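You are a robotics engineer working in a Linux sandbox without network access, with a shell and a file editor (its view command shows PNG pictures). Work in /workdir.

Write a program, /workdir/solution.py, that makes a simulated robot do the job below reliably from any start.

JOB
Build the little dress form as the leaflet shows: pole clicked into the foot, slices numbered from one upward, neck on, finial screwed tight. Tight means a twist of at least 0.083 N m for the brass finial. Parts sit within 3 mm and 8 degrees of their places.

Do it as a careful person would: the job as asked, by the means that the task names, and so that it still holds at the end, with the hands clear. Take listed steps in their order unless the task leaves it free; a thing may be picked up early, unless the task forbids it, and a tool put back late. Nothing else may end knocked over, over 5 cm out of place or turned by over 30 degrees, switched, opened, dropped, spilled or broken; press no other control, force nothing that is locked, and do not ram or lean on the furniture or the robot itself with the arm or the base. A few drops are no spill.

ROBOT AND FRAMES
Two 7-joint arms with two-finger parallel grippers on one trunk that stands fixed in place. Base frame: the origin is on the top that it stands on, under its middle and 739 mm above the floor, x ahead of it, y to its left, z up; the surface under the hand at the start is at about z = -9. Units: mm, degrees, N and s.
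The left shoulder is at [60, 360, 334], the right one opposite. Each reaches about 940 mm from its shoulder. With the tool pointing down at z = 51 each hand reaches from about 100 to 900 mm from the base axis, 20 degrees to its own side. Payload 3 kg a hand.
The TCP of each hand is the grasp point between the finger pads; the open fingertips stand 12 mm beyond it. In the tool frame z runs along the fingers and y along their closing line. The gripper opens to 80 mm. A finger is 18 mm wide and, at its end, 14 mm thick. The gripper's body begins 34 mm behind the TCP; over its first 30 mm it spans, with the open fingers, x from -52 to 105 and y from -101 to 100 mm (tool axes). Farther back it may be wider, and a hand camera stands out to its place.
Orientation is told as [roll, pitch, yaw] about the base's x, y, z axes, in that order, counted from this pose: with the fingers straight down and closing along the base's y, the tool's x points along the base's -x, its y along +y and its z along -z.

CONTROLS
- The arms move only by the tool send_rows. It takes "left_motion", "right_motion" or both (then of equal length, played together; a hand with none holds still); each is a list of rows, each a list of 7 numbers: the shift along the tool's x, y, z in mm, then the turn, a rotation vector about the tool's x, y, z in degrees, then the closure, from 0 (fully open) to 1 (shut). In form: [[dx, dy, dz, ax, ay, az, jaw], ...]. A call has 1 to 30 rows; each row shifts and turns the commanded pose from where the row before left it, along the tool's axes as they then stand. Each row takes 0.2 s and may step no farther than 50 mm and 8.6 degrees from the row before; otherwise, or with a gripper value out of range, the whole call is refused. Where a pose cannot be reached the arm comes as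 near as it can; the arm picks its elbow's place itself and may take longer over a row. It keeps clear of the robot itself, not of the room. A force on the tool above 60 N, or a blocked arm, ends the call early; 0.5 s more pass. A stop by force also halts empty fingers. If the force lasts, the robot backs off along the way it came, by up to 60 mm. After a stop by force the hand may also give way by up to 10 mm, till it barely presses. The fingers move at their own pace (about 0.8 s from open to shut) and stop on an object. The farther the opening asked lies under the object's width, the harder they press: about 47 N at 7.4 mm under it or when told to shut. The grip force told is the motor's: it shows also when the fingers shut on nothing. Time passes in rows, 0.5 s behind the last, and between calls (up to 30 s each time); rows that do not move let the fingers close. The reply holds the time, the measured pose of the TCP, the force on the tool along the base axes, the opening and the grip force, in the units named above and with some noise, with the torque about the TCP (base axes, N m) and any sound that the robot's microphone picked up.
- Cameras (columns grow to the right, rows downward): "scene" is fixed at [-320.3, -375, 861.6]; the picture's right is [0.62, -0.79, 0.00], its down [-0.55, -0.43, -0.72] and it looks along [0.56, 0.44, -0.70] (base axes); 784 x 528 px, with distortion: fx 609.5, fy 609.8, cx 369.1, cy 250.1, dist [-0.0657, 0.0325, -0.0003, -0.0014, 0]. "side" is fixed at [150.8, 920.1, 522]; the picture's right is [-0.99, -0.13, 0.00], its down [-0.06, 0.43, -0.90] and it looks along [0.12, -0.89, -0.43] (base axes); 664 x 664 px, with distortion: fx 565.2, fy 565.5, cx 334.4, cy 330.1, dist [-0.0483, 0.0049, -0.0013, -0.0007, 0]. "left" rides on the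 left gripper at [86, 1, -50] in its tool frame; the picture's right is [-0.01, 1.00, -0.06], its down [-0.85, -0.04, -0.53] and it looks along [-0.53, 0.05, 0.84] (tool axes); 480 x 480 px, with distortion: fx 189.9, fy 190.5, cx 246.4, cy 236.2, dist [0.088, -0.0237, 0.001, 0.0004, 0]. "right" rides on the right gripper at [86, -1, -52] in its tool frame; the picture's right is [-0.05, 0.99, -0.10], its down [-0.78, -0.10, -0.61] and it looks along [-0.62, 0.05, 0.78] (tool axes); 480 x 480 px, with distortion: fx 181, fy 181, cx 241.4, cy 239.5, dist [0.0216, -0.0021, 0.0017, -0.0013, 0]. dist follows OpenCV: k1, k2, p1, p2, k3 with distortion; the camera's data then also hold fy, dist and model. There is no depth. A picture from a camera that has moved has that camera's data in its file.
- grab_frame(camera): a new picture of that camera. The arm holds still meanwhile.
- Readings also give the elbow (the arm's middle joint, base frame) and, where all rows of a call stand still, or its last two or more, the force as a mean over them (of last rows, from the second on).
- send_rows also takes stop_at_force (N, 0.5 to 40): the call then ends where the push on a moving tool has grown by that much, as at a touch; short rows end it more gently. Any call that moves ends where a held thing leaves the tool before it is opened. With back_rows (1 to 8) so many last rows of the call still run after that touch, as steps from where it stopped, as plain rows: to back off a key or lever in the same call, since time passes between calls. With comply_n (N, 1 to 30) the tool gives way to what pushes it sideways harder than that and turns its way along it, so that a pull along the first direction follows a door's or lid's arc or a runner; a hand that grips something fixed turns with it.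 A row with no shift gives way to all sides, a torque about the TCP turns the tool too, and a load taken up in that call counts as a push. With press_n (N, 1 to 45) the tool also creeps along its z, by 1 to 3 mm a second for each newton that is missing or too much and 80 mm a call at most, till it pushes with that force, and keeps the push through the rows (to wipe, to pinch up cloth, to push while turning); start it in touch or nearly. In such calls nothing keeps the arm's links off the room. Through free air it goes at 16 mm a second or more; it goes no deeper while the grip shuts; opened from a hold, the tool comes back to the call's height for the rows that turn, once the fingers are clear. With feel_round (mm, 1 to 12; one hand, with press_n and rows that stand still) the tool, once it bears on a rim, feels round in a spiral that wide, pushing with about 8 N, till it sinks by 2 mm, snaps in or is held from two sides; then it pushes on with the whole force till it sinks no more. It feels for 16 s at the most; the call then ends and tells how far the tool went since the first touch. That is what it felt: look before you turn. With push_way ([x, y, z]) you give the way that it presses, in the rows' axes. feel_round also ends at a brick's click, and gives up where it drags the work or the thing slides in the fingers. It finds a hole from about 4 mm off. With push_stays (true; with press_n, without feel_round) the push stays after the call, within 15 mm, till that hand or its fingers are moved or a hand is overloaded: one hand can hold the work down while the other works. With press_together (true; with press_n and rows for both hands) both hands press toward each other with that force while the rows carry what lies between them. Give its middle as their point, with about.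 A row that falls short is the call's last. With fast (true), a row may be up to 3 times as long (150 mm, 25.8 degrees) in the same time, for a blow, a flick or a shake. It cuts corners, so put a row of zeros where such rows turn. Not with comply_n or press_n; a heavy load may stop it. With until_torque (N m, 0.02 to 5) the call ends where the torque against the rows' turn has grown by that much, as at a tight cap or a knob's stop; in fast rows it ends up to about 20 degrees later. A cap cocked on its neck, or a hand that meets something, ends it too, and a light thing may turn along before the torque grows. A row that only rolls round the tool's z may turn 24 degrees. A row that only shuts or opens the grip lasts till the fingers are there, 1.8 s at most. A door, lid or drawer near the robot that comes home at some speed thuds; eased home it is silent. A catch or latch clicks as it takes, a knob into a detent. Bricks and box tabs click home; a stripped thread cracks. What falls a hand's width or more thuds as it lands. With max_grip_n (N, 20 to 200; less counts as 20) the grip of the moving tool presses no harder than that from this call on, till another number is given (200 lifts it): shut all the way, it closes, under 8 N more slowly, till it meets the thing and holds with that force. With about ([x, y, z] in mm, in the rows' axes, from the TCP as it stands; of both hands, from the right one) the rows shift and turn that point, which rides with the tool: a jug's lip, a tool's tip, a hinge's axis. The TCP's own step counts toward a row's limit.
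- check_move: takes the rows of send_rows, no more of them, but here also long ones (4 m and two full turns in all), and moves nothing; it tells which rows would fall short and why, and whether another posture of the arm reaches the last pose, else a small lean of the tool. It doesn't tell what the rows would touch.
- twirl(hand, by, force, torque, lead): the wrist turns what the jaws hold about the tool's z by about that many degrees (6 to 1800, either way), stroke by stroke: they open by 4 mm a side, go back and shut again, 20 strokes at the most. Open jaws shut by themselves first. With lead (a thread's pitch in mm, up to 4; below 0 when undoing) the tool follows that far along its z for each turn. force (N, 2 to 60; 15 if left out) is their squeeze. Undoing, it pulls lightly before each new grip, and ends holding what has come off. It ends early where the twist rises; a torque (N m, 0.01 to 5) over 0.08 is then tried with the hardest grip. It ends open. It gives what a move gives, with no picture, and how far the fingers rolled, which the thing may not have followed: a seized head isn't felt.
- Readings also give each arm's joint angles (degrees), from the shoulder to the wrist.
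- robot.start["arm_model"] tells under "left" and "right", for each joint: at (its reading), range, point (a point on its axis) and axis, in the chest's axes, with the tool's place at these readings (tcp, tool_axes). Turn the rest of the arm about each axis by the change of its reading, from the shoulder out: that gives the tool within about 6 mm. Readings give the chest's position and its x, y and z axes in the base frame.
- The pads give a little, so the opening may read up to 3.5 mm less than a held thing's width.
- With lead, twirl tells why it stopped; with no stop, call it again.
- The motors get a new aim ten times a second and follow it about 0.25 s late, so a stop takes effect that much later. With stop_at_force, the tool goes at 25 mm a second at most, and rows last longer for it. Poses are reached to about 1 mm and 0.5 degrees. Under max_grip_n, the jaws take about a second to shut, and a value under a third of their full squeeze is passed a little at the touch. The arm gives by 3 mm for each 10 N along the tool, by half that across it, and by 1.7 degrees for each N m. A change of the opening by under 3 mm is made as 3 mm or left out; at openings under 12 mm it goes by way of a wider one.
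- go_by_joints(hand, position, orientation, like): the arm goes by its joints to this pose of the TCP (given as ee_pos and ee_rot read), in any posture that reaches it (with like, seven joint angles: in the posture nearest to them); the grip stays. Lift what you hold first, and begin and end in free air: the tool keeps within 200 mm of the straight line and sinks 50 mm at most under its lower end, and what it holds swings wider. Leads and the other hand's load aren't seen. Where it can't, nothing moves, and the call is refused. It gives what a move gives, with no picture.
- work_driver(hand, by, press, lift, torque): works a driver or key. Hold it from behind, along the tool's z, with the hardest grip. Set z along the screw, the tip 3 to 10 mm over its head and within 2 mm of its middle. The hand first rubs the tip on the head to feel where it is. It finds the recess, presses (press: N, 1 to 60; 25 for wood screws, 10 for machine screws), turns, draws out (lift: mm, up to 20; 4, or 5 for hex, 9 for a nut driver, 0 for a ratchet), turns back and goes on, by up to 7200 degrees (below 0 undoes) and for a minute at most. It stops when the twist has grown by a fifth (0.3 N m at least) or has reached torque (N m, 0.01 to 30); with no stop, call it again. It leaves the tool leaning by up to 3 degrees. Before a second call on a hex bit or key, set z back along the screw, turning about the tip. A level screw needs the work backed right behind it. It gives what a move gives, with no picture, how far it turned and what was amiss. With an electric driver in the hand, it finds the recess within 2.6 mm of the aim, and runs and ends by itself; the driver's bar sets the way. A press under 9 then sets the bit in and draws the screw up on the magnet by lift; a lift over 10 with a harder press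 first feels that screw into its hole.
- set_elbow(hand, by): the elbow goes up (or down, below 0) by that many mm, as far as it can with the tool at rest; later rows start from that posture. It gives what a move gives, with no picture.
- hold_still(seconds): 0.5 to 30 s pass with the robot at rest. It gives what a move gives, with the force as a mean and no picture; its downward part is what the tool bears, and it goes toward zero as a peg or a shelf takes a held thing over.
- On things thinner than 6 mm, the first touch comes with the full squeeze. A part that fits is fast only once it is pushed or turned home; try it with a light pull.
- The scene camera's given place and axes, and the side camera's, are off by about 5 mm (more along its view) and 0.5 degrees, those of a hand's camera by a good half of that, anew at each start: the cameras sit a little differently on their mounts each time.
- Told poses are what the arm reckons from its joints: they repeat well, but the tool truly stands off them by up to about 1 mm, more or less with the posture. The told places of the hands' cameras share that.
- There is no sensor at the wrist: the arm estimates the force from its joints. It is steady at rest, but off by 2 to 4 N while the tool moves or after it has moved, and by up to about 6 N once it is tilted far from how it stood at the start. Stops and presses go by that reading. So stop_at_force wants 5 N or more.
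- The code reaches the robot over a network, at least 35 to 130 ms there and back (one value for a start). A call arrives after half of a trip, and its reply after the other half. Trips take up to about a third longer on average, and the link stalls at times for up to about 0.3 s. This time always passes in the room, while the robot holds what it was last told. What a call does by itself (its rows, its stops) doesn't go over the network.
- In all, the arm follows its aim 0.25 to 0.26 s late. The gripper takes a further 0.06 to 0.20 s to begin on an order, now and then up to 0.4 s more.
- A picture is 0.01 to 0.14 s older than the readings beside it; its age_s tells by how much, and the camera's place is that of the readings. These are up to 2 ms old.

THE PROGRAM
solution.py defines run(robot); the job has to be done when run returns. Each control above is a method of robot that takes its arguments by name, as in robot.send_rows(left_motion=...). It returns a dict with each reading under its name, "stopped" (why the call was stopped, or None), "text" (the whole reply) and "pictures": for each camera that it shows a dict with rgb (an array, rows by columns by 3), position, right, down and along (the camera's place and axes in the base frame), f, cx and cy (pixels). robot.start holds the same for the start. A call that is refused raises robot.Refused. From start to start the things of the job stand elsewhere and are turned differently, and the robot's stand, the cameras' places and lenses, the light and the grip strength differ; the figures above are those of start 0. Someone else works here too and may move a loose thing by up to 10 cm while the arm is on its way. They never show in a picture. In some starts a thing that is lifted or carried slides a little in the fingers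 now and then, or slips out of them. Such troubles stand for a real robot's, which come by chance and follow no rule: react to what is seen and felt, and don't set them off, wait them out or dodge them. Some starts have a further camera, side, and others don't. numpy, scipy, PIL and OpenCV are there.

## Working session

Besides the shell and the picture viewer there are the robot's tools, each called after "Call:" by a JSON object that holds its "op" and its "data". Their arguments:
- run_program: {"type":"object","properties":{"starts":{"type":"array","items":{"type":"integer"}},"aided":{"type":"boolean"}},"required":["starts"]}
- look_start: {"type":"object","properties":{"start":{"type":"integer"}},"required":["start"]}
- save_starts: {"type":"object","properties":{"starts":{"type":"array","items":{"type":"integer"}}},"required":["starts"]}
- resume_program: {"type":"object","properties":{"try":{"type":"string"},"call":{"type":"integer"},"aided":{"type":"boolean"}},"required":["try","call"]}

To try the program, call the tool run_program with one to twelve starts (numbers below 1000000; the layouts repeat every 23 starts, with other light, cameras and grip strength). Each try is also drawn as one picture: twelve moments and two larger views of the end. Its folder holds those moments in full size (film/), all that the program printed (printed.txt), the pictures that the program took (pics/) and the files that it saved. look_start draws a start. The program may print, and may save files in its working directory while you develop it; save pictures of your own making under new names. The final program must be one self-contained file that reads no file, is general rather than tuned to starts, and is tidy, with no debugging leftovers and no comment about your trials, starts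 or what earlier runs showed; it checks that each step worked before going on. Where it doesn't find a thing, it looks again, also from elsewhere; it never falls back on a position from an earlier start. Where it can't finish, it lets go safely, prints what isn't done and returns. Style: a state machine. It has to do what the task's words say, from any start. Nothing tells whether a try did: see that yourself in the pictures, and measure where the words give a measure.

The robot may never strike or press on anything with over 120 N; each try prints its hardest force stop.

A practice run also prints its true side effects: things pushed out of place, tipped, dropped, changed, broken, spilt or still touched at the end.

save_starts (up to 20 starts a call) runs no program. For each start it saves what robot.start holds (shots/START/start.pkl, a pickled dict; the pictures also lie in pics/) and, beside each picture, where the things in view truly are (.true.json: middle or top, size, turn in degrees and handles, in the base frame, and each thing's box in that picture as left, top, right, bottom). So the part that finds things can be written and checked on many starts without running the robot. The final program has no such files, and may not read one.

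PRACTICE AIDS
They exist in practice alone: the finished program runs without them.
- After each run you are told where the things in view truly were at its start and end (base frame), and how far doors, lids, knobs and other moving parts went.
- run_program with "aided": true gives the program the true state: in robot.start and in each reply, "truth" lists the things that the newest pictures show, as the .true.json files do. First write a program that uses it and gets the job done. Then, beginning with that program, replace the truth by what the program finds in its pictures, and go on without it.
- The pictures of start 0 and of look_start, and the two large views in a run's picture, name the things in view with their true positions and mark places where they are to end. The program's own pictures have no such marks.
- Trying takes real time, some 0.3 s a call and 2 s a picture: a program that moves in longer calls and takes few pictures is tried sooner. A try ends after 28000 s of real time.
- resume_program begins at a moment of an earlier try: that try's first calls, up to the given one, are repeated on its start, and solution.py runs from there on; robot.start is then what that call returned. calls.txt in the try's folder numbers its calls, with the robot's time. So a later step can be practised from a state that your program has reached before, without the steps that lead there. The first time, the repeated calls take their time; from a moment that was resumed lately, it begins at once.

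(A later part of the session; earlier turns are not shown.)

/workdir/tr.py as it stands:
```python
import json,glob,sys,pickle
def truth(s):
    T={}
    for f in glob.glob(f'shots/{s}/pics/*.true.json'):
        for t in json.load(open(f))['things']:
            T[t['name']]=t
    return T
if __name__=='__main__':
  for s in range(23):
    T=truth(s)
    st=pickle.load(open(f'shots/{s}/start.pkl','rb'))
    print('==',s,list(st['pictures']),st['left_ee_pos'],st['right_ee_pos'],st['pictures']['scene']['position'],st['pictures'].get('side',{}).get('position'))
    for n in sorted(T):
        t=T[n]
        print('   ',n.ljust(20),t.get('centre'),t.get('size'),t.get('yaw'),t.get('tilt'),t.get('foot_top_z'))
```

View /workdir/pics/sc0.png

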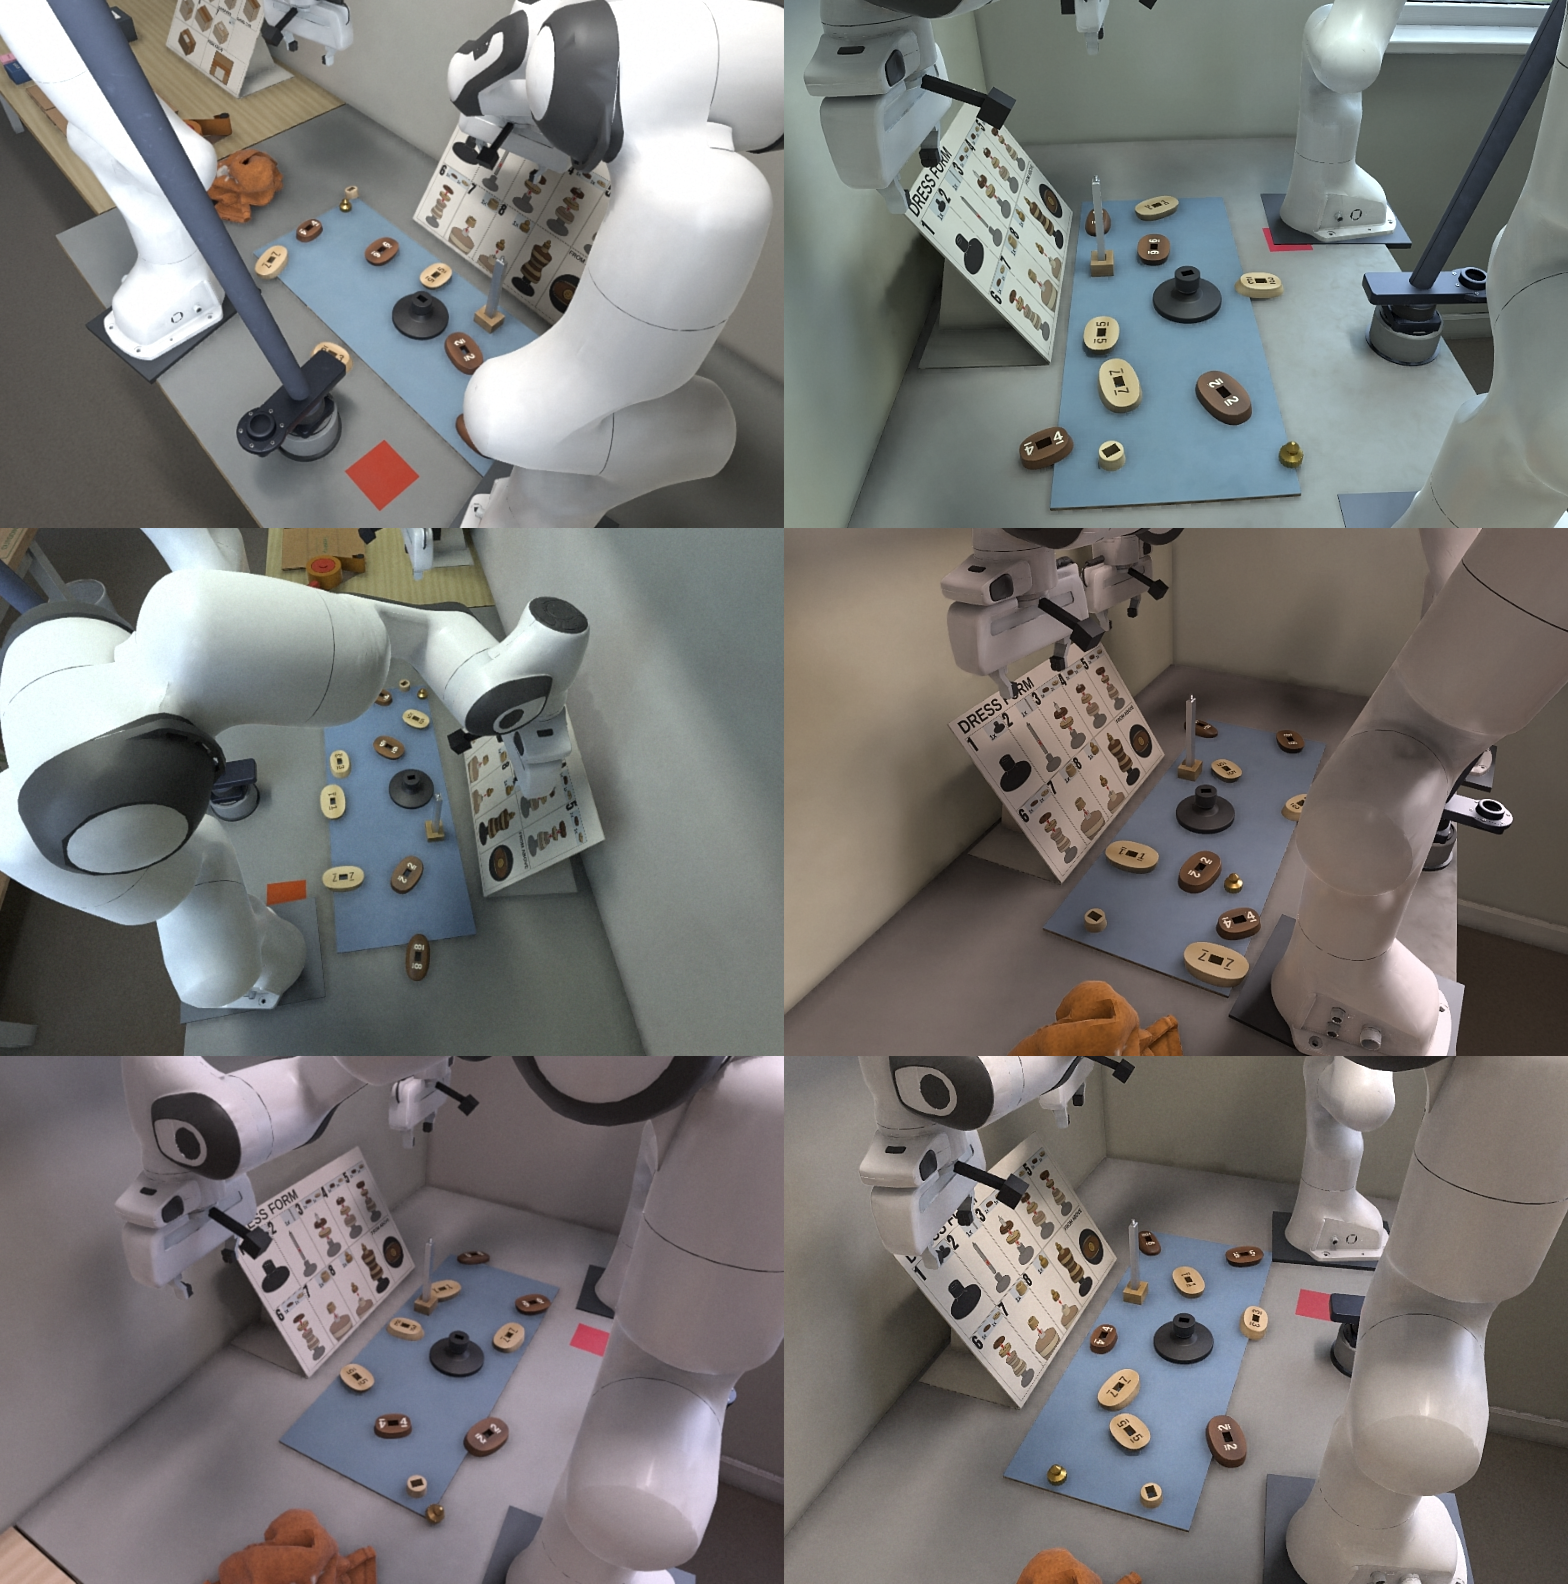

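View /workdir/pics/sc1.png

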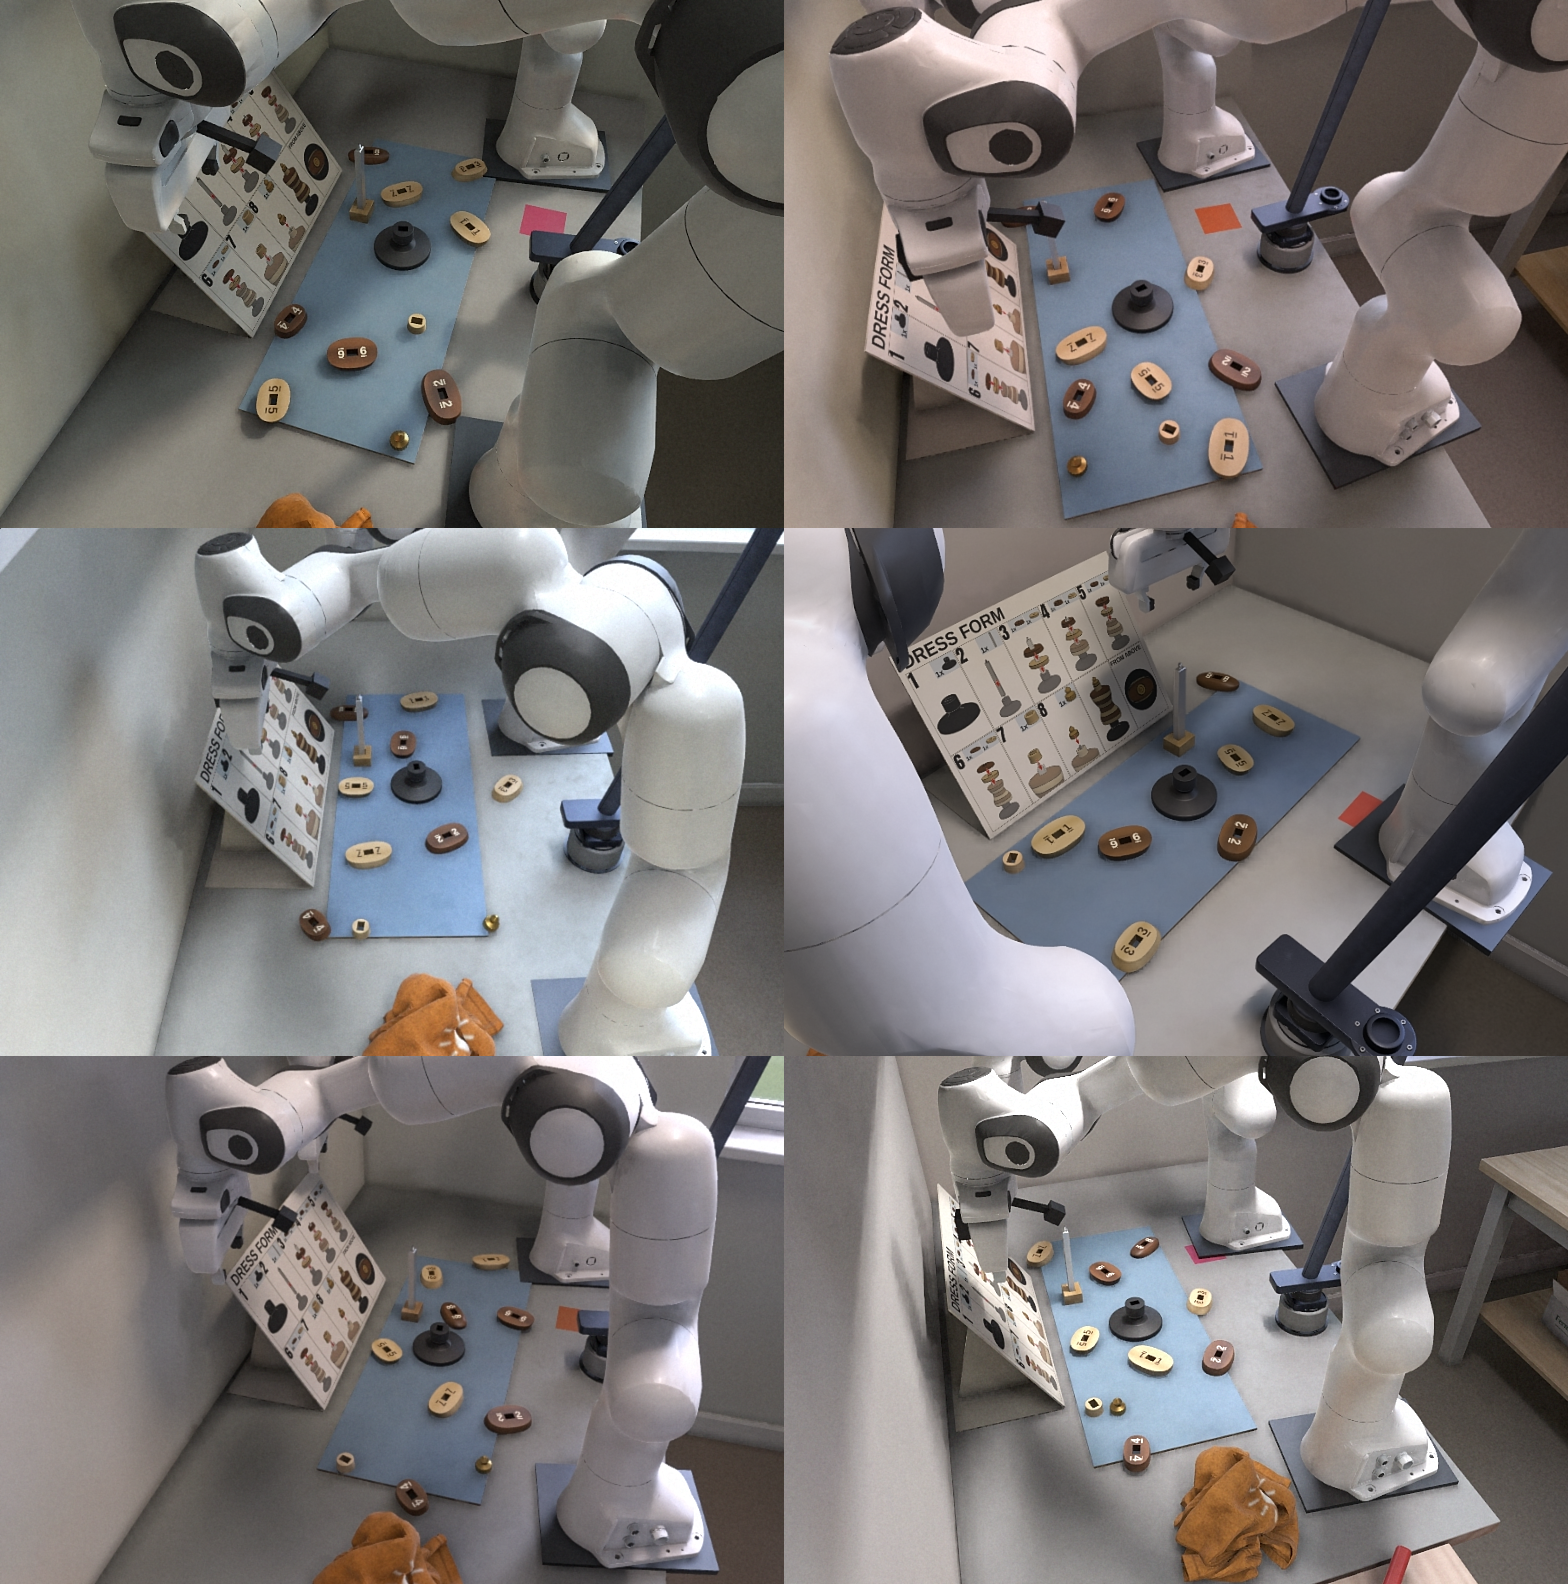

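```bash
cd /workdir; python3 tr.py | tail -n +200
```

```text
    blue work board      [316.0, 27.0, 13.0] [699.0, 289.0, 31.0] -99.0 0 [-3.0, 28.0]
    brass finial         [463.0, 338.0, 18.0] [28.0, 27.0, 30.0] -42.0 0 [3.0, 33.0]
    flat pole            [393.0, -96.0, 96.0] [18.0, 12.0, 178.0] 81.0 0 [7.0, 185.0]
    iron foot            [289.0, 6.0, 32.0] [110.0, 110.0, 58.0] -179.0 0 [3.0, 61.0]
    leaflet              [592.0, 19.0, 130.0] [420.0, 193.0, 265.0] -98.0 0 [-3.0, 262.0]
    number eight slice   [400.0, -312.0, 11.0] [92.0, 50.0, 16.0] 73.0 0 [3.0, 19.0]
    number five slice    [226.0, 352.0, 11.0] [74.0, 52.0, 16.0] 132.0 0 [3.0, 19.0]
    number four slice    [447.0, 188.0, 11.0] [68.0, 46.0, 16.0] -167.0 0 [3.0, 19.0]
    number one slice     [376.0, -186.0, 11.0] [92.0, 58.0, 16.0] -156.0 0 [3.0, 19.0]
    number seven slice   [320.0, 178.0, 11.0] [90.0, 58.0, 16.0] 100.0 0 [3.0, 19.0]
    number six slice     [165.0, -146.0, 11.0] [84.0, 58.0, 16.0] -124.0 0 [3.0, 19.0]
    number three slice   [162.0, -4.0, 11.0] [84.0, 54.0, 16.0] 179.0 8 [-3.0, 25.0]
    number two slice     [370.0, 328.0, 11.0] [92.0, 58.0, 16.0] 165.0 0 [3.0, 19.0]
    orange t-shirt       [365.0, 547.0, 28.0] None None None None
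    wooden neck          [300.0, 277.0, 12.0] [31.0, 31.0, 18.0] 12.0 0 [3.0, 21.0]
== 14 ['scene', 'right', 'left', 'side'] [433.8, 366.8, 340.5] [482.6, -49.1, 255.1] [ 87.9 769.9 812.8] [ 475.9 1008.1  318.9]
    blue work board      [359.0, 129.0, 14.0] [672.0, 278.0, 30.0] -93.0 0 [0.0, 29.0]
    brass finial         [266.0, 409.0, 20.0] [27.0, 26.0, 29.0] 8.0 0 [5.0, 34.0]
    flat pole            [446.0, 19.0, 95.0] [17.0, 12.0, 171.0] 87.0 0 [9.0, 180.0]
    iron foot            [357.0, 131.0, 33.0] [106.0, 106.0, 56.0] -100.0 0 [5.0, 61.0]
    leaflet              [624.0, 117.0, 132.0] [420.0, 193.0, 265.0] -93.0 0 [0.0, 265.0]
    number eight slice   [461.0, -114.0, 13.0] [88.0, 48.0, 15.0] 161.0 0 [5.0, 21.0]
    number five slice    [453.0, 242.0, 13.0] [71.0, 50.0, 15.0] -166.0 0 [5.0, 21.0]
    number four slice    [493.0, 450.0, 13.0] [65.0, 44.0, 15.0] -113.0 0 [5.0, 21.0]
    number one slice     [368.0, 24.0, 13.0] [88.0, 56.0, 15.0] -18.0 0 [5.0, 21.0]
    number seven slice   [377.0, 251.0, 13.0] [86.0, 56.0, 15.0] 83.0 0 [5.0, 21.0]
    number six slice     [297.0, -136.0, 13.0] [81.0, 56.0, 15.0] -100.0 0 [5.0, 21.0]
    number three slice   [227.0, 91.0, 13.0] [81.0, 52.0, 15.0] 35.0 0 [5.0, 21.0]
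    number two slice     [242.0, 251.0, 13.0] [88.0, 56.0, 15.0] -130.0 0 [5.0, 21.0]
    orange t-shirt       [351.0, 651.0, 30.0] None None None None
    wooden neck          [456.0, 375.0, 14.0] [30.0, 30.0, 17.0] 29.0 0 [5.0, 23.0]
== 15 ['scene', 'right', 'left', 'side'] [572.1, 352.5, 337.2] [565.5, -236.8, 251.6] [219.9 769.6 670.4] [  57.4   58.1 1110.3]
    blue work board      [366.0, -39.0, 5.0] [678.0, 281.0, 30.0] -86.0 0 [-10.0, 20.0]
    brass finial         [440.0, 295.0, 11.0] [27.0, 26.0, 29.0] -153.0 0 [-4.0, 25.0]
    flat pole            [466.0, -138.0, 86.0] [17.0, 12.0, 173.0] 95.0 0 [0.0, 172.0]
    iron foot            [354.0, -55.0, 24.0] [106.0, 106.0, 56.0] -75.0 0 [-4.0, 52.0]
    leaflet              [630.0, -18.0, 123.0] [420.0, 193.0, 265.0] -86.0 0 [-10.0, 256.0]
    number eight slice   [496.0, -328.0, 4.0] [89.0, 48.0, 15.0] -81.0 0 [-4.0, 12.0]
    number five slice    [474.0, -54.0, 4.0] [72.0, 50.0, 15.0] 52.0 0 [-4.0, 12.0]
    number four slice    [325.0, 291.0, 4.0] [66.0, 45.0, 15.0] 125.0 0 [-4.0, 12.0]
    number one slice     [356.0, -398.0, 2.0] [89.0, 56.0, 15.0] -96.0 6 [-10.0, 14.0]
    number seven slice   [389.0, -157.0, 4.0] [87.0, 56.0, 15.0] -1.0 0 [-4.0, 12.0]
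    number six slice     [248.0, -155.0, 4.0] [81.0, 56.0, 15.0] 134.0 0 [-4.0, 12.0]
    number three slice   [252.0, 103.0, 4.0] [81.0, 52.0, 15.0] -177.0 0 [-4.0, 12.0]
    number two slice     [368.0, 94.0, 4.0] [89.0, 56.0, 15.0] 142.0 0 [-4.0, 12.0]
    orange t-shirt       [294.0, 479.0, 21.0] None None None None
    wooden neck          [242.0, 257.0, 5.0] [30.0, 30.0, 17.0] 116.0 0 [-4.0, 13.0]
== 16 ['scene', 'right', 'left', 'side'] [637.0, 213.4, 347.0] [533.8, -286.3, 260.0] [132.9 699.7 671.4] [ 240.6 1455.4  866.3]
    blue work board      [316.0, -83.0, 8.0] [652.0, 270.0, 29.0] -98.0 0 [-6.0, 22.0]
    brass finial         [389.0, 266.0, 8.0] [26.0, 25.0, 28.0] 177.0 0 [-6.0, 21.0]
    flat pole            [389.0, -196.0, 86.0] [17.0, 11.0, 166.0] 82.0 0 [3.0, 169.0]
    iron foot            [319.0, -82.0, 26.0] [103.0, 103.0, 54.0] -96.0 0 [-1.0, 53.0]
    leaflet              [589.0, -78.0, 126.0] [420.0, 193.0, 265.0] -96.0 0 [-6.0, 259.0]
    number eight slice   [291.0, -425.0, 5.0] [86.0, 47.0, 15.0] 48.0 6 [-8.0, 17.0]
    number five slice    [436.0, 121.0, 7.0] [69.0, 48.0, 15.0] -78.0 0 [-1.0, 14.0]
    number four slice    [228.0, 221.0, 7.0] [63.0, 43.0, 15.0] 18.0 0 [-1.0, 14.0]
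    number one slice     [409.0, -375.0, 7.0] [86.0, 54.0, 15.0] -40.0 0 [-1.0, 14.0]
    number seven slice   [314.0, -207.0, 7.0] [84.0, 54.0, 15.0] 106.0 0 [-1.0, 14.0]
    number six slice     [207.0, -143.0, 7.0] [78.0, 54.0, 15.0] 48.0 0 [-1.0, 14.0]
    number three slice   [438.0, -11.0, 7.0] [78.0, 50.0, 15.0] 113.0 0 [-1.0, 14.0]
    number two slice     [263.0, 154.0, 7.0] [86.0, 54.0, 15.0] -37.0 0 [-1.0, 14.0]
    wooden neck          [479.0, 163.0, 8.0] [29.0, 29.0, 17.0] 50.0 0 [-1.0, 16.0]
== 17 ['scene', 'right', 'left', 'side'] [575.8, 229.8, 249.3] [624.5, -292.6, 303.3] [131.  998.1 993.6] [ -25.6 -124.  1047.9]
    blue work board      [328.0, -19.0, 7.0] [662.0, 274.0, 29.0] -88.0 0 [-7.0, 22.0]
    brass finial         [176.0, 135.0, 11.0] [27.0, 26.0, 28.0] -49.0 21 [-9.0, 30.0]
    flat pole            [422.0, -119.0, 86.0] [17.0, 11.0, 168.0] 92.0 0 [2.0, 171.0]
    iron foot            [326.0, -11.0, 26.0] [104.0, 104.0, 55.0] -72.0 0 [-2.0, 53.0]
    leaflet              [593.0, -18.0, 125.0] [420.0, 193.0, 265.0] -88.0 0 [-7.0, 258.0]
    number eight slice   [401.0, -250.0, 6.0] [87.0, 47.0, 15.0] 159.0 0 [-2.0, 14.0]
    number five slice    [424.0, -58.0, 6.0] [70.0, 49.0, 15.0] -166.0 0 [-2.0, 14.0]
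    number four slice    [194.0, 210.0, 6.0] [64.0, 43.0, 15.0] -132.0 0 [-2.0, 14.0]
    number one slice     [274.0, 137.0, 6.0] [87.0, 55.0, 15.0] 65.0 0 [-2.0, 14.0]
    number seven slice   [411.0, 153.0, 6.0] [85.0, 55.0, 15.0] 33.0 0 [-2.0, 14.0]
    number six slice     [260.0, -207.0, 6.0] [79.0, 55.0, 15.0] 17.0 0 [-2.0, 14.0]
    number three slice   [202.0, -54.0, 6.0] [79.0, 51.0, 15.0] 64.0 0 [-2.0, 14.0]
    number two slice     [222.0, 318.0, 4.0] [87.0, 55.0, 15.0] -175.0 9 [-8.0, 16.0]
    wooden neck          [430.0, 284.0, 7.0] [29.0, 29.0, 17.0] -71.0 0 [-2.0, 15.0]
== 18 ['scene', 'right', 'left', 'side'] [470.7, 349.4, 334.9] [469.6, -122.2, 340.2] [295.7 820.5 617.1] [ 563.2 1580.1  635.3]
    blue work board      [332.0, 3.0, 11.0] [691.0, 286.0, 31.0] -104.0 0 [-4.0, 27.0]
    brass finial         [306.0, 331.0, 17.0] [28.0, 27.0, 30.0] 9.0 0 [2.0, 32.0]
    flat pole            [397.0, -125.0, 94.0] [18.0, 12.0, 176.0] 76.0 0 [6.0, 182.0]
    iron foot            [331.0, 14.0, 31.0] [109.0, 109.0, 57.0] -114.0 0 [2.0, 59.0]
    leaflet              [596.0, -76.0, 129.0] [420.0, 193.0, 265.0] -105.0 0 [-4.0, 261.0]
    number eight slice   [371.0, -257.0, 10.0] [91.0, 49.0, 16.0] -55.0 0 [2.0, 18.0]
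    number five slice    [432.0, -34.0, 10.0] [73.0, 51.0, 16.0] 3.0 0 [2.0, 18.0]
    number four slice    [507.0, 298.0, 10.0] [67.0, 45.0, 16.0] 65.0 0 [2.0, 18.0]
    number one slice     [284.0, -158.0, 10.0] [91.0, 57.0, 16.0] -104.0 0 [2.0, 18.0]
    number seven slice   [203.0, -320.0, 10.0] [89.0, 57.0, 16.0] -89.0 0 [2.0, 18.0]
    number six slice     [439.0, 70.0, 10.0] [83.0, 57.0, 16.0] 109.0 0 [2.0, 18.0]
    number three slice   [104.0, -51.0, 4.0] [83.0, 53.0, 16.0] -142.0 0 [-4.0, 12.0]
    number two slice     [257.0, 183.0, 10.0] [91.0, 57.0, 16.0] 86.0 0 [2.0, 18.0]
    orange t-shirt       [425.0, 516.0, 27.0] None None None None
    wooden neck          [390.0, 321.0, 11.0] [31.0, 31.0, 18.0] 98.0 0 [2.0, 20.0]
== 19 ['scene', 'right', 'left', 'side'] [557.3, 54.4, 249.2] [421.7, -363.0, 330.8] [ 248.6 1049.3 1313.1] [141.4 730.8 333.8]
    blue work board      [330.0, -155.0, 12.0] [690.0, 286.0, 31.0] -94.0 0 [-3.0, 27.0]
    brass finial         [386.0, 181.0, 17.0] [28.0, 27.0, 30.0] 45.0 0 [3.0, 32.0]
    flat pole            [415.0, -270.0, 94.0] [18.0, 12.0, 176.0] 86.0 0 [6.0, 182.0]
    iron foot            [298.0, -140.0, 31.0] [108.0, 108.0, 57.0] -113.0 0 [3.0, 60.0]
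    leaflet              [594.0, -174.0, 129.0] [420.0, 193.0, 265.0] -94.0 0 [-3.0, 262.0]
    number eight slice   [272.0, -494.0, 10.0] [91.0, 49.0, 16.0] 177.0 0 [3.0, 18.0]
    number five slice    [220.0, 98.0, 10.0] [73.0, 51.0, 16.0] -72.0 0 [3.0, 18.0]
    number four slice    [450.0, -61.0, 10.0] [67.0, 45.0, 16.0] 11.0 0 [3.0, 18.0]
    number one slice     [431.0, -440.0, 10.0] [91.0, 57.0, 16.0] -10.0 0 [3.0, 18.0]
    number seven slice   [356.0, -344.0, 10.0] [89.0, 57.0, 16.0] 76.0 0 [3.0, 18.0]
    number six slice     [207.0, -40.0, 10.0] [83.0, 57.0, 16.0] -25.0 0 [3.0, 18.0]
    number three slice   [137.0, -158.0, 5.0] [83.0, 53.0, 16.0] 89.0 0 [-3.0, 12.0]
    number two slice     [358.0, 3.0, 10.0] [91.0, 57.0, 16.0] 115.0 0 [3.0, 18.0]
    orange t-shirt       [335.0, 367.0, 27.0] None None None None
    wooden neck          [259.0, 140.0, 11.0] [31.0, 31.0, 18.0] 29.0 0 [3.0, 20.0]
== 20 ['scene', 'right', 'left', 'side'] [446.9, 283.3, 322.4] [552.5, -91.0, 338.4] [135.3 857.  591.9] [-449.6 -380.5  456.2]
    blue work board      [344.0, 24.0, 10.0] [662.0, 274.0, 29.0] -98.0 0 [-5.0, 25.0]
    brass finial         [406.0, 293.0, 15.0] [27.0, 26.0, 28.0] 173.0 0 [1.0, 29.0]
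    flat pole            [418.0, -92.0, 89.0] [17.0, 11.0, 169.0] 82.0 0 [5.0, 173.0]
    iron foot            [387.0, 41.0, 28.0] [104.0, 104.0, 55.0] -42.0 0 [1.0, 56.0]
    leaflet              [619.0, 56.0, 128.0] [420.0, 193.0, 265.0] -100.0 0 [-5.0, 261.0]
    number eight slice   [231.0, -220.0, 9.0] [87.0, 47.0, 15.0] 175.0 0 [1.0, 16.0]
    number five slice    [331.0, -133.0, 9.0] [70.0, 49.0, 15.0] -138.0 0 [1.0, 16.0]
    number four slice    [344.0, 361.0, 8.0] [64.0, 44.0, 15.0] 29.0 11 [-7.0, 23.0]
    number one slice     [246.0, -117.0, 9.0] [87.0, 55.0, 15.0] -137.0 0 [1.0, 16.0]
    number seven slice   [355.0, 161.0, 9.0] [85.0, 55.0, 15.0] 90.0 0 [1.0, 16.0]
    number six slice     [460.0, 163.0, 9.0] [79.0, 55.0, 15.0] -137.0 0 [1.0, 16.0]
    number three slice   [105.0, 4.0, 3.0] [79.0, 51.0, 15.0] 65.0 0 [-5.0, 10.0]
    number two slice     [483.0, 352.0, 7.0] [87.0, 55.0, 15.0] 75.0 6 [-5.0, 19.0]
    orange t-shirt       [386.0, 544.0, 26.0] None None None None
    wooden neck          [290.0, 156.0, 10.0] [29.0, 29.0, 17.0] 120.0 0 [1.0, 18.0]
== 21 ['scene', 'right', 'left', 'side'] [559.5, 181.9, 313.1] [554.8, -398.4, 332.0] [ 219.7 1034.9  803.3] [  50.4   82.5 1070.4]
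    brass finial         [394.0, 246.0, 12.0] [28.0, 27.0, 30.0] -33.0 0 [-2.0, 27.0]
    flat pole            [447.0, -177.0, 90.0] [18.0, 12.0, 177.0] 91.0 0 [2.0, 178.0]
    iron foot            [371.0, -68.0, 26.0] [109.0, 109.0, 58.0] 104.0 0 [-2.0, 55.0]
    leaflet              [622.0, -44.0, 124.0] [420.0, 193.0, 265.0] -85.0 0 [-8.0, 257.0]
    number eight slice   [503.0, -396.0, 6.0] [91.0, 50.0, 16.0] -173.0 0 [-2.0, 13.0]
    number five slice    [450.0, 61.0, 6.0] [73.0, 52.0, 16.0] -16.0 0 [-2.0, 13.0]
    number four slice    [271.0, 243.0, 6.0] [67.0, 46.0, 16.0] -95.0 0 [-2.0, 13.0]
    number one slice     [334.0, 67.0, 6.0] [91.0, 58.0, 16.0] 55.0 0 [-2.0, 13.0]
    number seven slice   [245.0, 91.0, 6.0] [89.0, 58.0, 16.0] -84.0 0 [-2.0, 13.0]
    number six slice     [370.0, -219.0, 6.0] [83.0, 58.0, 16.0] 64.0 0 [-2.0, 13.0]
    number three slice   [197.0, -57.0, 5.0] [83.0, 54.0, 16.0] 54.0 9 [-10.0, 20.0]
    number two slice     [307.0, -381.0, 6.0] [91.0, 58.0, 16.0] -5.0 0 [-2.0, 13.0]
    wooden neck          [225.0, 175.0, 7.0] [31.0, 31.0, 18.0] -157.0 0 [-2.0, 15.0]
== 22 ['scene', 'right', 'left', 'side'] [594.3, 149.5, 251.1] [514.1, -275.6, 317.9] [124.7 744.  711.8] [574.9 867.7 335.1]
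    blue work board      [371.0, 10.0, 14.0] [673.0, 279.0, 30.0] -89.0 0 [-1.0, 29.0]
    brass finial         [338.0, 293.0, 20.0] [27.0, 26.0, 29.0] -156.0 0 [5.0, 34.0]
    flat pole            [465.0, -93.0, 95.0] [17.0, 12.0, 171.0] 91.0 0 [9.0, 180.0]
    iron foot            [375.0, -2.0, 33.0] [106.0, 106.0, 56.0] -86.0 0 [5.0, 61.0]
    leaflet              [641.0, 81.0, 132.0] [420.0, 193.0, 265.0] -91.0 0 [-1.0, 265.0]
    number eight slice   [477.0, -262.0, 13.0] [88.0, 48.0, 15.0] 33.0 0 [5.0, 21.0]
    number five slice    [261.0, 314.0, 13.0] [71.0, 50.0, 15.0] -98.0 0 [5.0, 21.0]
    number four slice    [454.0, 84.0, 13.0] [65.0, 44.0, 15.0] -149.0 0 [5.0, 21.0]
    number one slice     [454.0, 357.0, 12.0] [88.0, 56.0, 15.0] 122.0 7 [-2.0, 26.0]
    number seven slice   [351.0, -165.0, 13.0] [87.0, 56.0, 15.0] -86.0 0 [5.0, 21.0]
    number six slice     [389.0, -318.0, 13.0] [81.0, 56.0, 15.0] -179.0 0 [5.0, 21.0]
    number three slice   [223.0, -100.0, 11.0] [81.0, 52.0, 15.0] 100.0 9 [-1.0, 24.0]
    number two slice     [399.0, 137.0, 13.0] [88.0, 56.0, 15.0] -116.0 0 [5.0, 21.0]
    wooden neck          [376.0, 325.0, 14.0] [30.0, 30.0, 17.0] -150.0 0 [5.0, 22.0]
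```

```bash
mkdir -p /workdir/dev; cd /workdir; cat > dev/base.py <<'E'
import numpy as np, cv2, pickle, time
from scipy.spatial.transform import Rotation as Rot
R0=np.diag([-1.,1,-1])
def rpy(r,p,y): return Rot.from_euler('xyz',[r,p,y],degrees=True).as_matrix()@R0
class Arm:
    def __init__(s,robot,side):
        s.r=robot; s.side=side; s.last=robot.start; s.jaw=0.; s.sync()
    def meas(s): return np.array(s.last[s.side+'_ee_pos'],float), rpy(*s.last[s.side+'_ee_rot'])
    def sync(s): s.p,s.R=s.meas()
    def rows(s,p,R,jaw,step=40,turn=8):
        rv=Rot.from_matrix(s.R.T@R).as_rotvec(degrees=True)
        n=max(1,int(np.ceil(max(np.linalg.norm(p-s.p)/step,np.linalg.norm(rv)/turn))))
        out=[];Rc=s.R
        for i in range(n):
            out.append([*(Rc.T@(p-s.p)/n),*(rv/n),jaw]); Rc=Rc@Rot.from_rotvec(rv/n,degrees=True).as_matrix()
        return [[float(v) for v in r] for r in out]
    def go(s,p,R=None,jaw=None,step=40,**kw):
        p=np.array(p,float); R=s.R if R is None else R
        if jaw is not None: s.jaw=jaw
        rows=s.rows(p,R,s.jaw,step)
        for i in range(0,len(rows),30):
            s.last=s.r.send_rows(**{s.side+'_motion':rows[i:i+30]},**kw)
        s.p,s.R=p,R
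        L=s.last
        print('go',s.side,p.round(1),'->',L[s.side+'_ee_pos'],L[s.side+'_ee_rot'],'F',L[s.side+'_wrist_force'],'w',L[s.side+'_width'],'t',L['clock'],L['stopped'],list(L.get('pictures',{})))
        if L['stopped']: s.sync()
        return L
    def shot(s,name=None,cam=None):
        r=s.r.grab_frame(camera=cam or s.side)
        if name: pickle.dump(r,open(name+'.pkl','wb'))
        return r
E
cat dev/base.py > solution.py; cat >> solution.py <<'E'
def run(robot):
    A=Arm(robot,'right'); B=Arm(robot,'left')
    print(robot.start.keys())
    A.go([420,-46,300],rpy(0,0,0))
    print(A.last['text'])
    A.go([400,-30,230],rpy(0,-22,-12)); A.shot('leaf')
    A.go([330,-13,230],rpy(0,0,0))
    A.go([310,-13,110],rpy(0,0,0)); A.shot('foot')
    A.go([310,-13,230],rpy(0,0,0))
    A.go([359,-116,230],rpy(0,0,0))
    A.go([365,-116,190],rpy(0,0,0)); A.shot('pole')
    A.go([365,-116,260],rpy(0,0,0))
    A.go([300,-220,200],rpy(0,0,0))
    A.go([283,-360,50],rpy(0,0,0)); A.shot('one')
    B.go([460,300,200],rpy(0,0,0))
    B.go([465,300,45],rpy(0,0,0)); B.shot('fin')
    B.go([345,298,45],rpy(0,0,0)); B.shot('four')
    B.shot('side','side')
E
```

```text
(no output)
```

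Call:
{"op": "run_program", "data": {"starts": [0], "aided": true}}

```text
start 0: the program ran to its end; ended at 20 s after 20 calls; force stops 0; side effects: none; picture: runs/003_start0/film.png
truly, at the start (base frame, mm): iron foot middle [291.0, -13.0, 24.0], turned -95.0 degrees; number one slice middle [263.0, -360.0, 2.0], turned 82.0 degrees; number two slice middle [271.0, -119.0, 5.0], turned -117.0 degrees; number three slice middle [125.0, 56.0, -1.0], turned 97.0 degrees; number four slice middle [334.0, 298.0, 5.0], turned -1.0 degrees; number five slice middle [387.0, 18.0, 5.0], turned -6.0 degrees; number six slice middle [376.0, 141.0, 5.0], turned 179.0 degrees; number seven slice middle [219.0, 293.0, 5.0], turned -166.0 degrees; number eight slice middle [153.0, -220.0, 5.0], turned 77.0 degrees; wooden neck middle [485.0, 309.0, 3.0], turned -7.0 degrees; flat pole middle [359.0, -116.0, 84.0], turned 79.0 degrees; brass finial middle [440.0, 288.0, 11.0], turned -16.0 degrees; leaflet middle [557.0, -68.0, 124.0], turned -102.0 degrees; blue work board middle [292.0, 2.0, 6.0], turned -101.0 degrees; orange t-shirt middle [359.0, 520.0, 22.0], its own corners (two of the hem, then the upper outer ends) [[366.0, 484.0, -2.0], [374.0, 510.0, -7.0], [453.0, 560.0, -8.0], [254.0, 512.0, -7.0]], the middle of its top edge [349.0, 566.0, -7.0], 21% lying open
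truly, at the end (base frame, mm): iron foot middle [291.0, -13.0, 24.0], turned -95.0 degrees; number one slice middle [263.0, -360.0, 2.0], turned 82.0 degrees; number two slice middle [271.0, -119.0, 5.0], turned -117.0 degrees; number three slice middle [125.0, 56.0, -1.0], turned 97.0 degrees; number four slice middle [334.0, 298.0, 5.0], turned -1.0 degrees; number five slice middle [387.0, 18.0, 5.0], turned -6.0 degrees; number six slice middle [376.0, 141.0, 5.0], turned 179.0 degrees; number seven slice middle [219.0, 293.0, 5.0], turned -166.0 degrees; number eight slice middle [153.0, -220.0, 5.0], turned 77.0 degrees; wooden neck middle [485.0, 309.0, 3.0], turned -7.0 degrees; flat pole middle [359.0, -116.0, 84.0], turned 79.0 degrees; brass finial middle [440.0, 288.0, 11.0], turned -16.0 degrees; orange t-shirt middle [359.0, 520.0, 22.0], its own corners (two of the hem, then the upper outer ends) [[366.0, 484.0, -2.0], [374.0, 510.0, -7.0], [453.0, 560.0, -8.0], [254.0, 512.0, -7.0]], the middle of its top edge [349.0, 566.0, -7.0], 21% lying open; blue work board middle [292.0, 2.0, 6.0], turned -101.0 degrees; leaflet middle [557.0, -68.0, 124.0], turned -102.0 degrees; red tape gun middle [331.0, 729.0, 20.0], turned 13.0 degrees
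', 'left_ee_rot', 'left_wrist_force', 'left_wrist_torque', 'left_width', 'left_finger_force', 'left_joint angles', 'left_elbow', 'right_ee_pos', 'right_ee_rot', 'right_wrist_force', 'right_wrist_torque', 'right_width', 'right_finger_force', 'right_joint angles', 'right_elbow', 'chest position', 'chest axes', 'truth', 'pictures', 'arm_model'])
go right [420. -46. 300.] -> [419.7, -45.8, 299.9] [0.0, -0.2, 0.1] F [-0.4, -0.5, -0.4] w 80.1 t 1.2 None []
clock: 1.2
left_ee_pos: [489.6, 412.5, 305.6]
left_ee_rot: [0.0, 0.0, 0.0]
left_wrist_force: [0.1, -0.1, 0.1]
left_wrist_torque: [0.0, 0.02, 0.01]
left_width: 80.1
left_finger_force: 0.0
left_joint angles: [-8.0, -18.0, 0.9, 142.2, 0.4, 55.8, -7.3]
left_elbow: [41.1, 356.1, 660.2]
right_ee_pos: [419.7, -45.8, 299.9]
right_ee_rot: [0.0, -0.2, 0.1]
right_wrist_force: [-0.4, -0.5, -0.4]
right_wrist_torque: [0.1, -0.16, -0.05]
right_width: 80.1
right_finger_force: 0.1
right_joint angles: [33.5, -10.0, 7.4, 134.9, 1.4, 54.8, 40.0]
right_elbow: [76.1, -337.0, 659.0]
right joints allow a turn about the tool's z of: [80.0, -250.0]
chest position: [-0.0, -0.1, 334.0]
chest axes: [[1.0, 0.0, 0.0], [0.0, 1.0, 0.0], [0.0, 0.0, 1.0]]
go right [400. -30. 230.] -> [399.9, -30.7, 229.3] [-0.1, -22.0, -12.1] F [-0.1, -0.3, 1.6] w 80.1 t 2.6 None []
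go right [330. -13. 230.] -> [329.8, -12.7, 230.3] [0.3, 0.1, 0.2] F [0.3, 0.4, -0.2] w 80.1 t 4.2 None []
go right [310. -13. 110.] -> [309.6, -13.1, 110.3] [0.2, 0.1, 0.2] F [-0.5, -0.7, 1.4] w 80.1 t 5.6 None []
go right [310. -13. 230.] -> [309.6, -13.1, 230.1] [0.2, 0.1, 0.1] F [-0.5, -0.1, 0.1] w 80.1 t 7.0 None []
go right [ 359. -116.  230.] -> [358.7, -116.6, 229.9] [0.4, 0.2, 0.2] F [-1.0, 0.7, 1.1] w 80.1 t 8.2 None []
go right [ 365. -116.  190.] -> [364.6, -116.5, 189.5] [0.2, 0.2, 0.1] F [-1.3, 0.6, 1.6] w 80.1 t 9.2 None []
go right [ 365. -116.  260.] -> [364.5, -116.2, 260.7] [0.2, 0.0, 0.1] F [-0.3, 0.1, -0.3] w 80.1 t 10.3 None []
go right [ 300. -220.  200.] -> [300.1, -220.3, 199.6] [0.3, 0.1, 0.1] F [-0.7, 0.6, 1.6] w 80.1 t 13.6 None []
go right [ 283. -360.   50.] -> [295.8, -259.7, 157.4] [0.1, 0.1, 0.1] F [-1.6, -0.5, 1.4] w 80.1 t 15.0 None []
go left [460. 300. 200.] -> [460.3, 299.4, 199.8] [0.1, 0.0, 0.0] F [0.5, 0.5, 0.7] w 80.1 t 16.5 None []
go left [465. 300.  45.] -> [465.2, 300.3, 44.5] [0.0, 0.1, 0.0] F [0.8, 0.0, 0.5] w 80.1 t 17.9 None []
go left [345. 298.  45.] -> [344.8, 297.8, 44.9] [0.0, -0.2, 0.0] F [0.5, -0.3, 0.5] w 80.1 t 19.4 None []
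```

```bash
cd /workdir; ls runs/003_start0 runs/003_start0/*/; cat runs/003_start0/calls.txt | cut -c1-200; head -c 1500 runs/003_start0/printed.txt
```

```text
runs/003_start0:
calls.txt
film
film.png
fin.pkl
foot.pkl
four.pkl
leaf.pkl
one.pkl
pics
pole.pkl
printed.txt
side.pkl
solution.py

runs/003_start0/film/:
00_0s.png
01_0s.png
02_6s.png
03_6s.png
04_6s.png
05_14s.png
06_14s.png
07_19s.png
08_19s.png
09_19s.png
10_20s.png
11_20s.png

runs/003_start0/pics/:
000_left.json
000_left.png
000_right.json
000_right.png
000_scene.json
000_scene.png
000_side.json
000_side.png
003_right.json
003_right.png
007_right.json
007_right.png
011_right.json
011_right.png
016_right.json
016_right.png
019_left.json
019_left.png
022_left.json
022_left.png
023_side.json
023_side.png
1 1.2 s send_rows
2 2.6 s send_rows
3 2.7 s grab_frame
4 4.2 s send_rows
5 5.6 s send_rows
6 5.7 s grab_frame
7 7.0 s send_rows
8 8.2 s send_rows
9 9.2 s send_rows
10 9.3 s grab_frame
11 10.3 s send_rows
12 13.6 s send_rows
13 15.0 s send_rows
14 15.1 s grab_frame
15 16.5 s send_rows
16 17.9 s send_rows
17 18.0 s grab_frame
18 19.4 s send_rows
19 19.4 s grab_frame
20 19.5 s grab_frame
dict_keys(['stopped', 'text', 'clock', 'left_ee_pos', 'left_ee_rot', 'left_wrist_force', 'left_wrist_torque', 'left_width', 'left_finger_force', 'left_joint angles', 'left_elbow', 'right_ee_pos', 'right_ee_rot', 'right_wrist_force', 'right_wrist_torque', 'right_width', 'right_finger_force', 'right_joint angles', 'right_elbow', 'chest position', 'chest axes', 'truth', 'pictures', 'arm_model'])
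go right [420. -46. 300.] -> [419.7, -45.8, 299.9] [0.0, -0.2, 0.1] F [-0.4, -0.5, -0.4] w 80.1 t 1.2 None []
clock: 1.2
left_ee_pos: [489.6, 412.5, 305.6]
left_ee_rot: [0.0, 0.0, 0.0]
left_wrist_force: [0.1, -0.1, 0.1]
left_wrist_torque: [0.0, 0.02, 0.01]
left_width: 80.1
left_finger_force: 0.0
left_joint angles: [-8.0, -18.0, 0.9, 142.2, 0.4, 55.8, -7.3]
left_elbow: [41.1, 356.1, 660.2]
right_ee_pos: [419.7, -45.8, 299.9]
right_ee_rot: [0.0, -0.2, 0.1]
right_wrist_force: [-0.4, -0.5, -0.4]
right_wrist_torque: [0.1, -0.16, -0.05]
right_width: 80.1
right_finger_force: 0.1
right_joint angles: [33.5, -10.0, 7.4, 134.9, 1.4, 54.8, 40.0]
right_elbow: [76.1, -337.0, 659.0]
right joints allow a turn about the tool's z of: [80.0, -250.0]
chest position: [-0.0, -0.1, 334.0]
chest axes: [[1.0, 0.0, 0.0], [0.0, 1.0, 0.0], [0.0, 0.0, 1.0]]
go right [400. -30. 230.] -> [399.9, -30.7, 229.3] [-0.1, -22.0, -12.1] F [-0.1, -0.3, 1.6] w 80.1 t 2.6 None []
go right [330. -13. 230.] -> [329.8, -12.7, 230.3] [0.3, 0.1, 0.2] F [0.3, 0.4, -0.2] w 80.1 t 4.2 None []
go right [310. -13. 110.] -> [309.6, -13.1,
```

```bash
cd /workdir; python3 -c "
from PIL import Image
d='runs/003_start0/pics/'
im=Image.open(d+'003_right.png').rotate(180).resize((1200,1200),Image.LANCZOS); im.save('pics/a.png')
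W=Image.new('RGB',(1440,1440))
for j,n in enumerate(['007_right','011_right','019_left','022_left']):
    W.paste(Image.open(d+n+'.png').resize((720,720),Image.LANCZOS),((j%2)*720,(j//2)*720))
W.save('pics/b.png')
"
```

```text
(no output)
```

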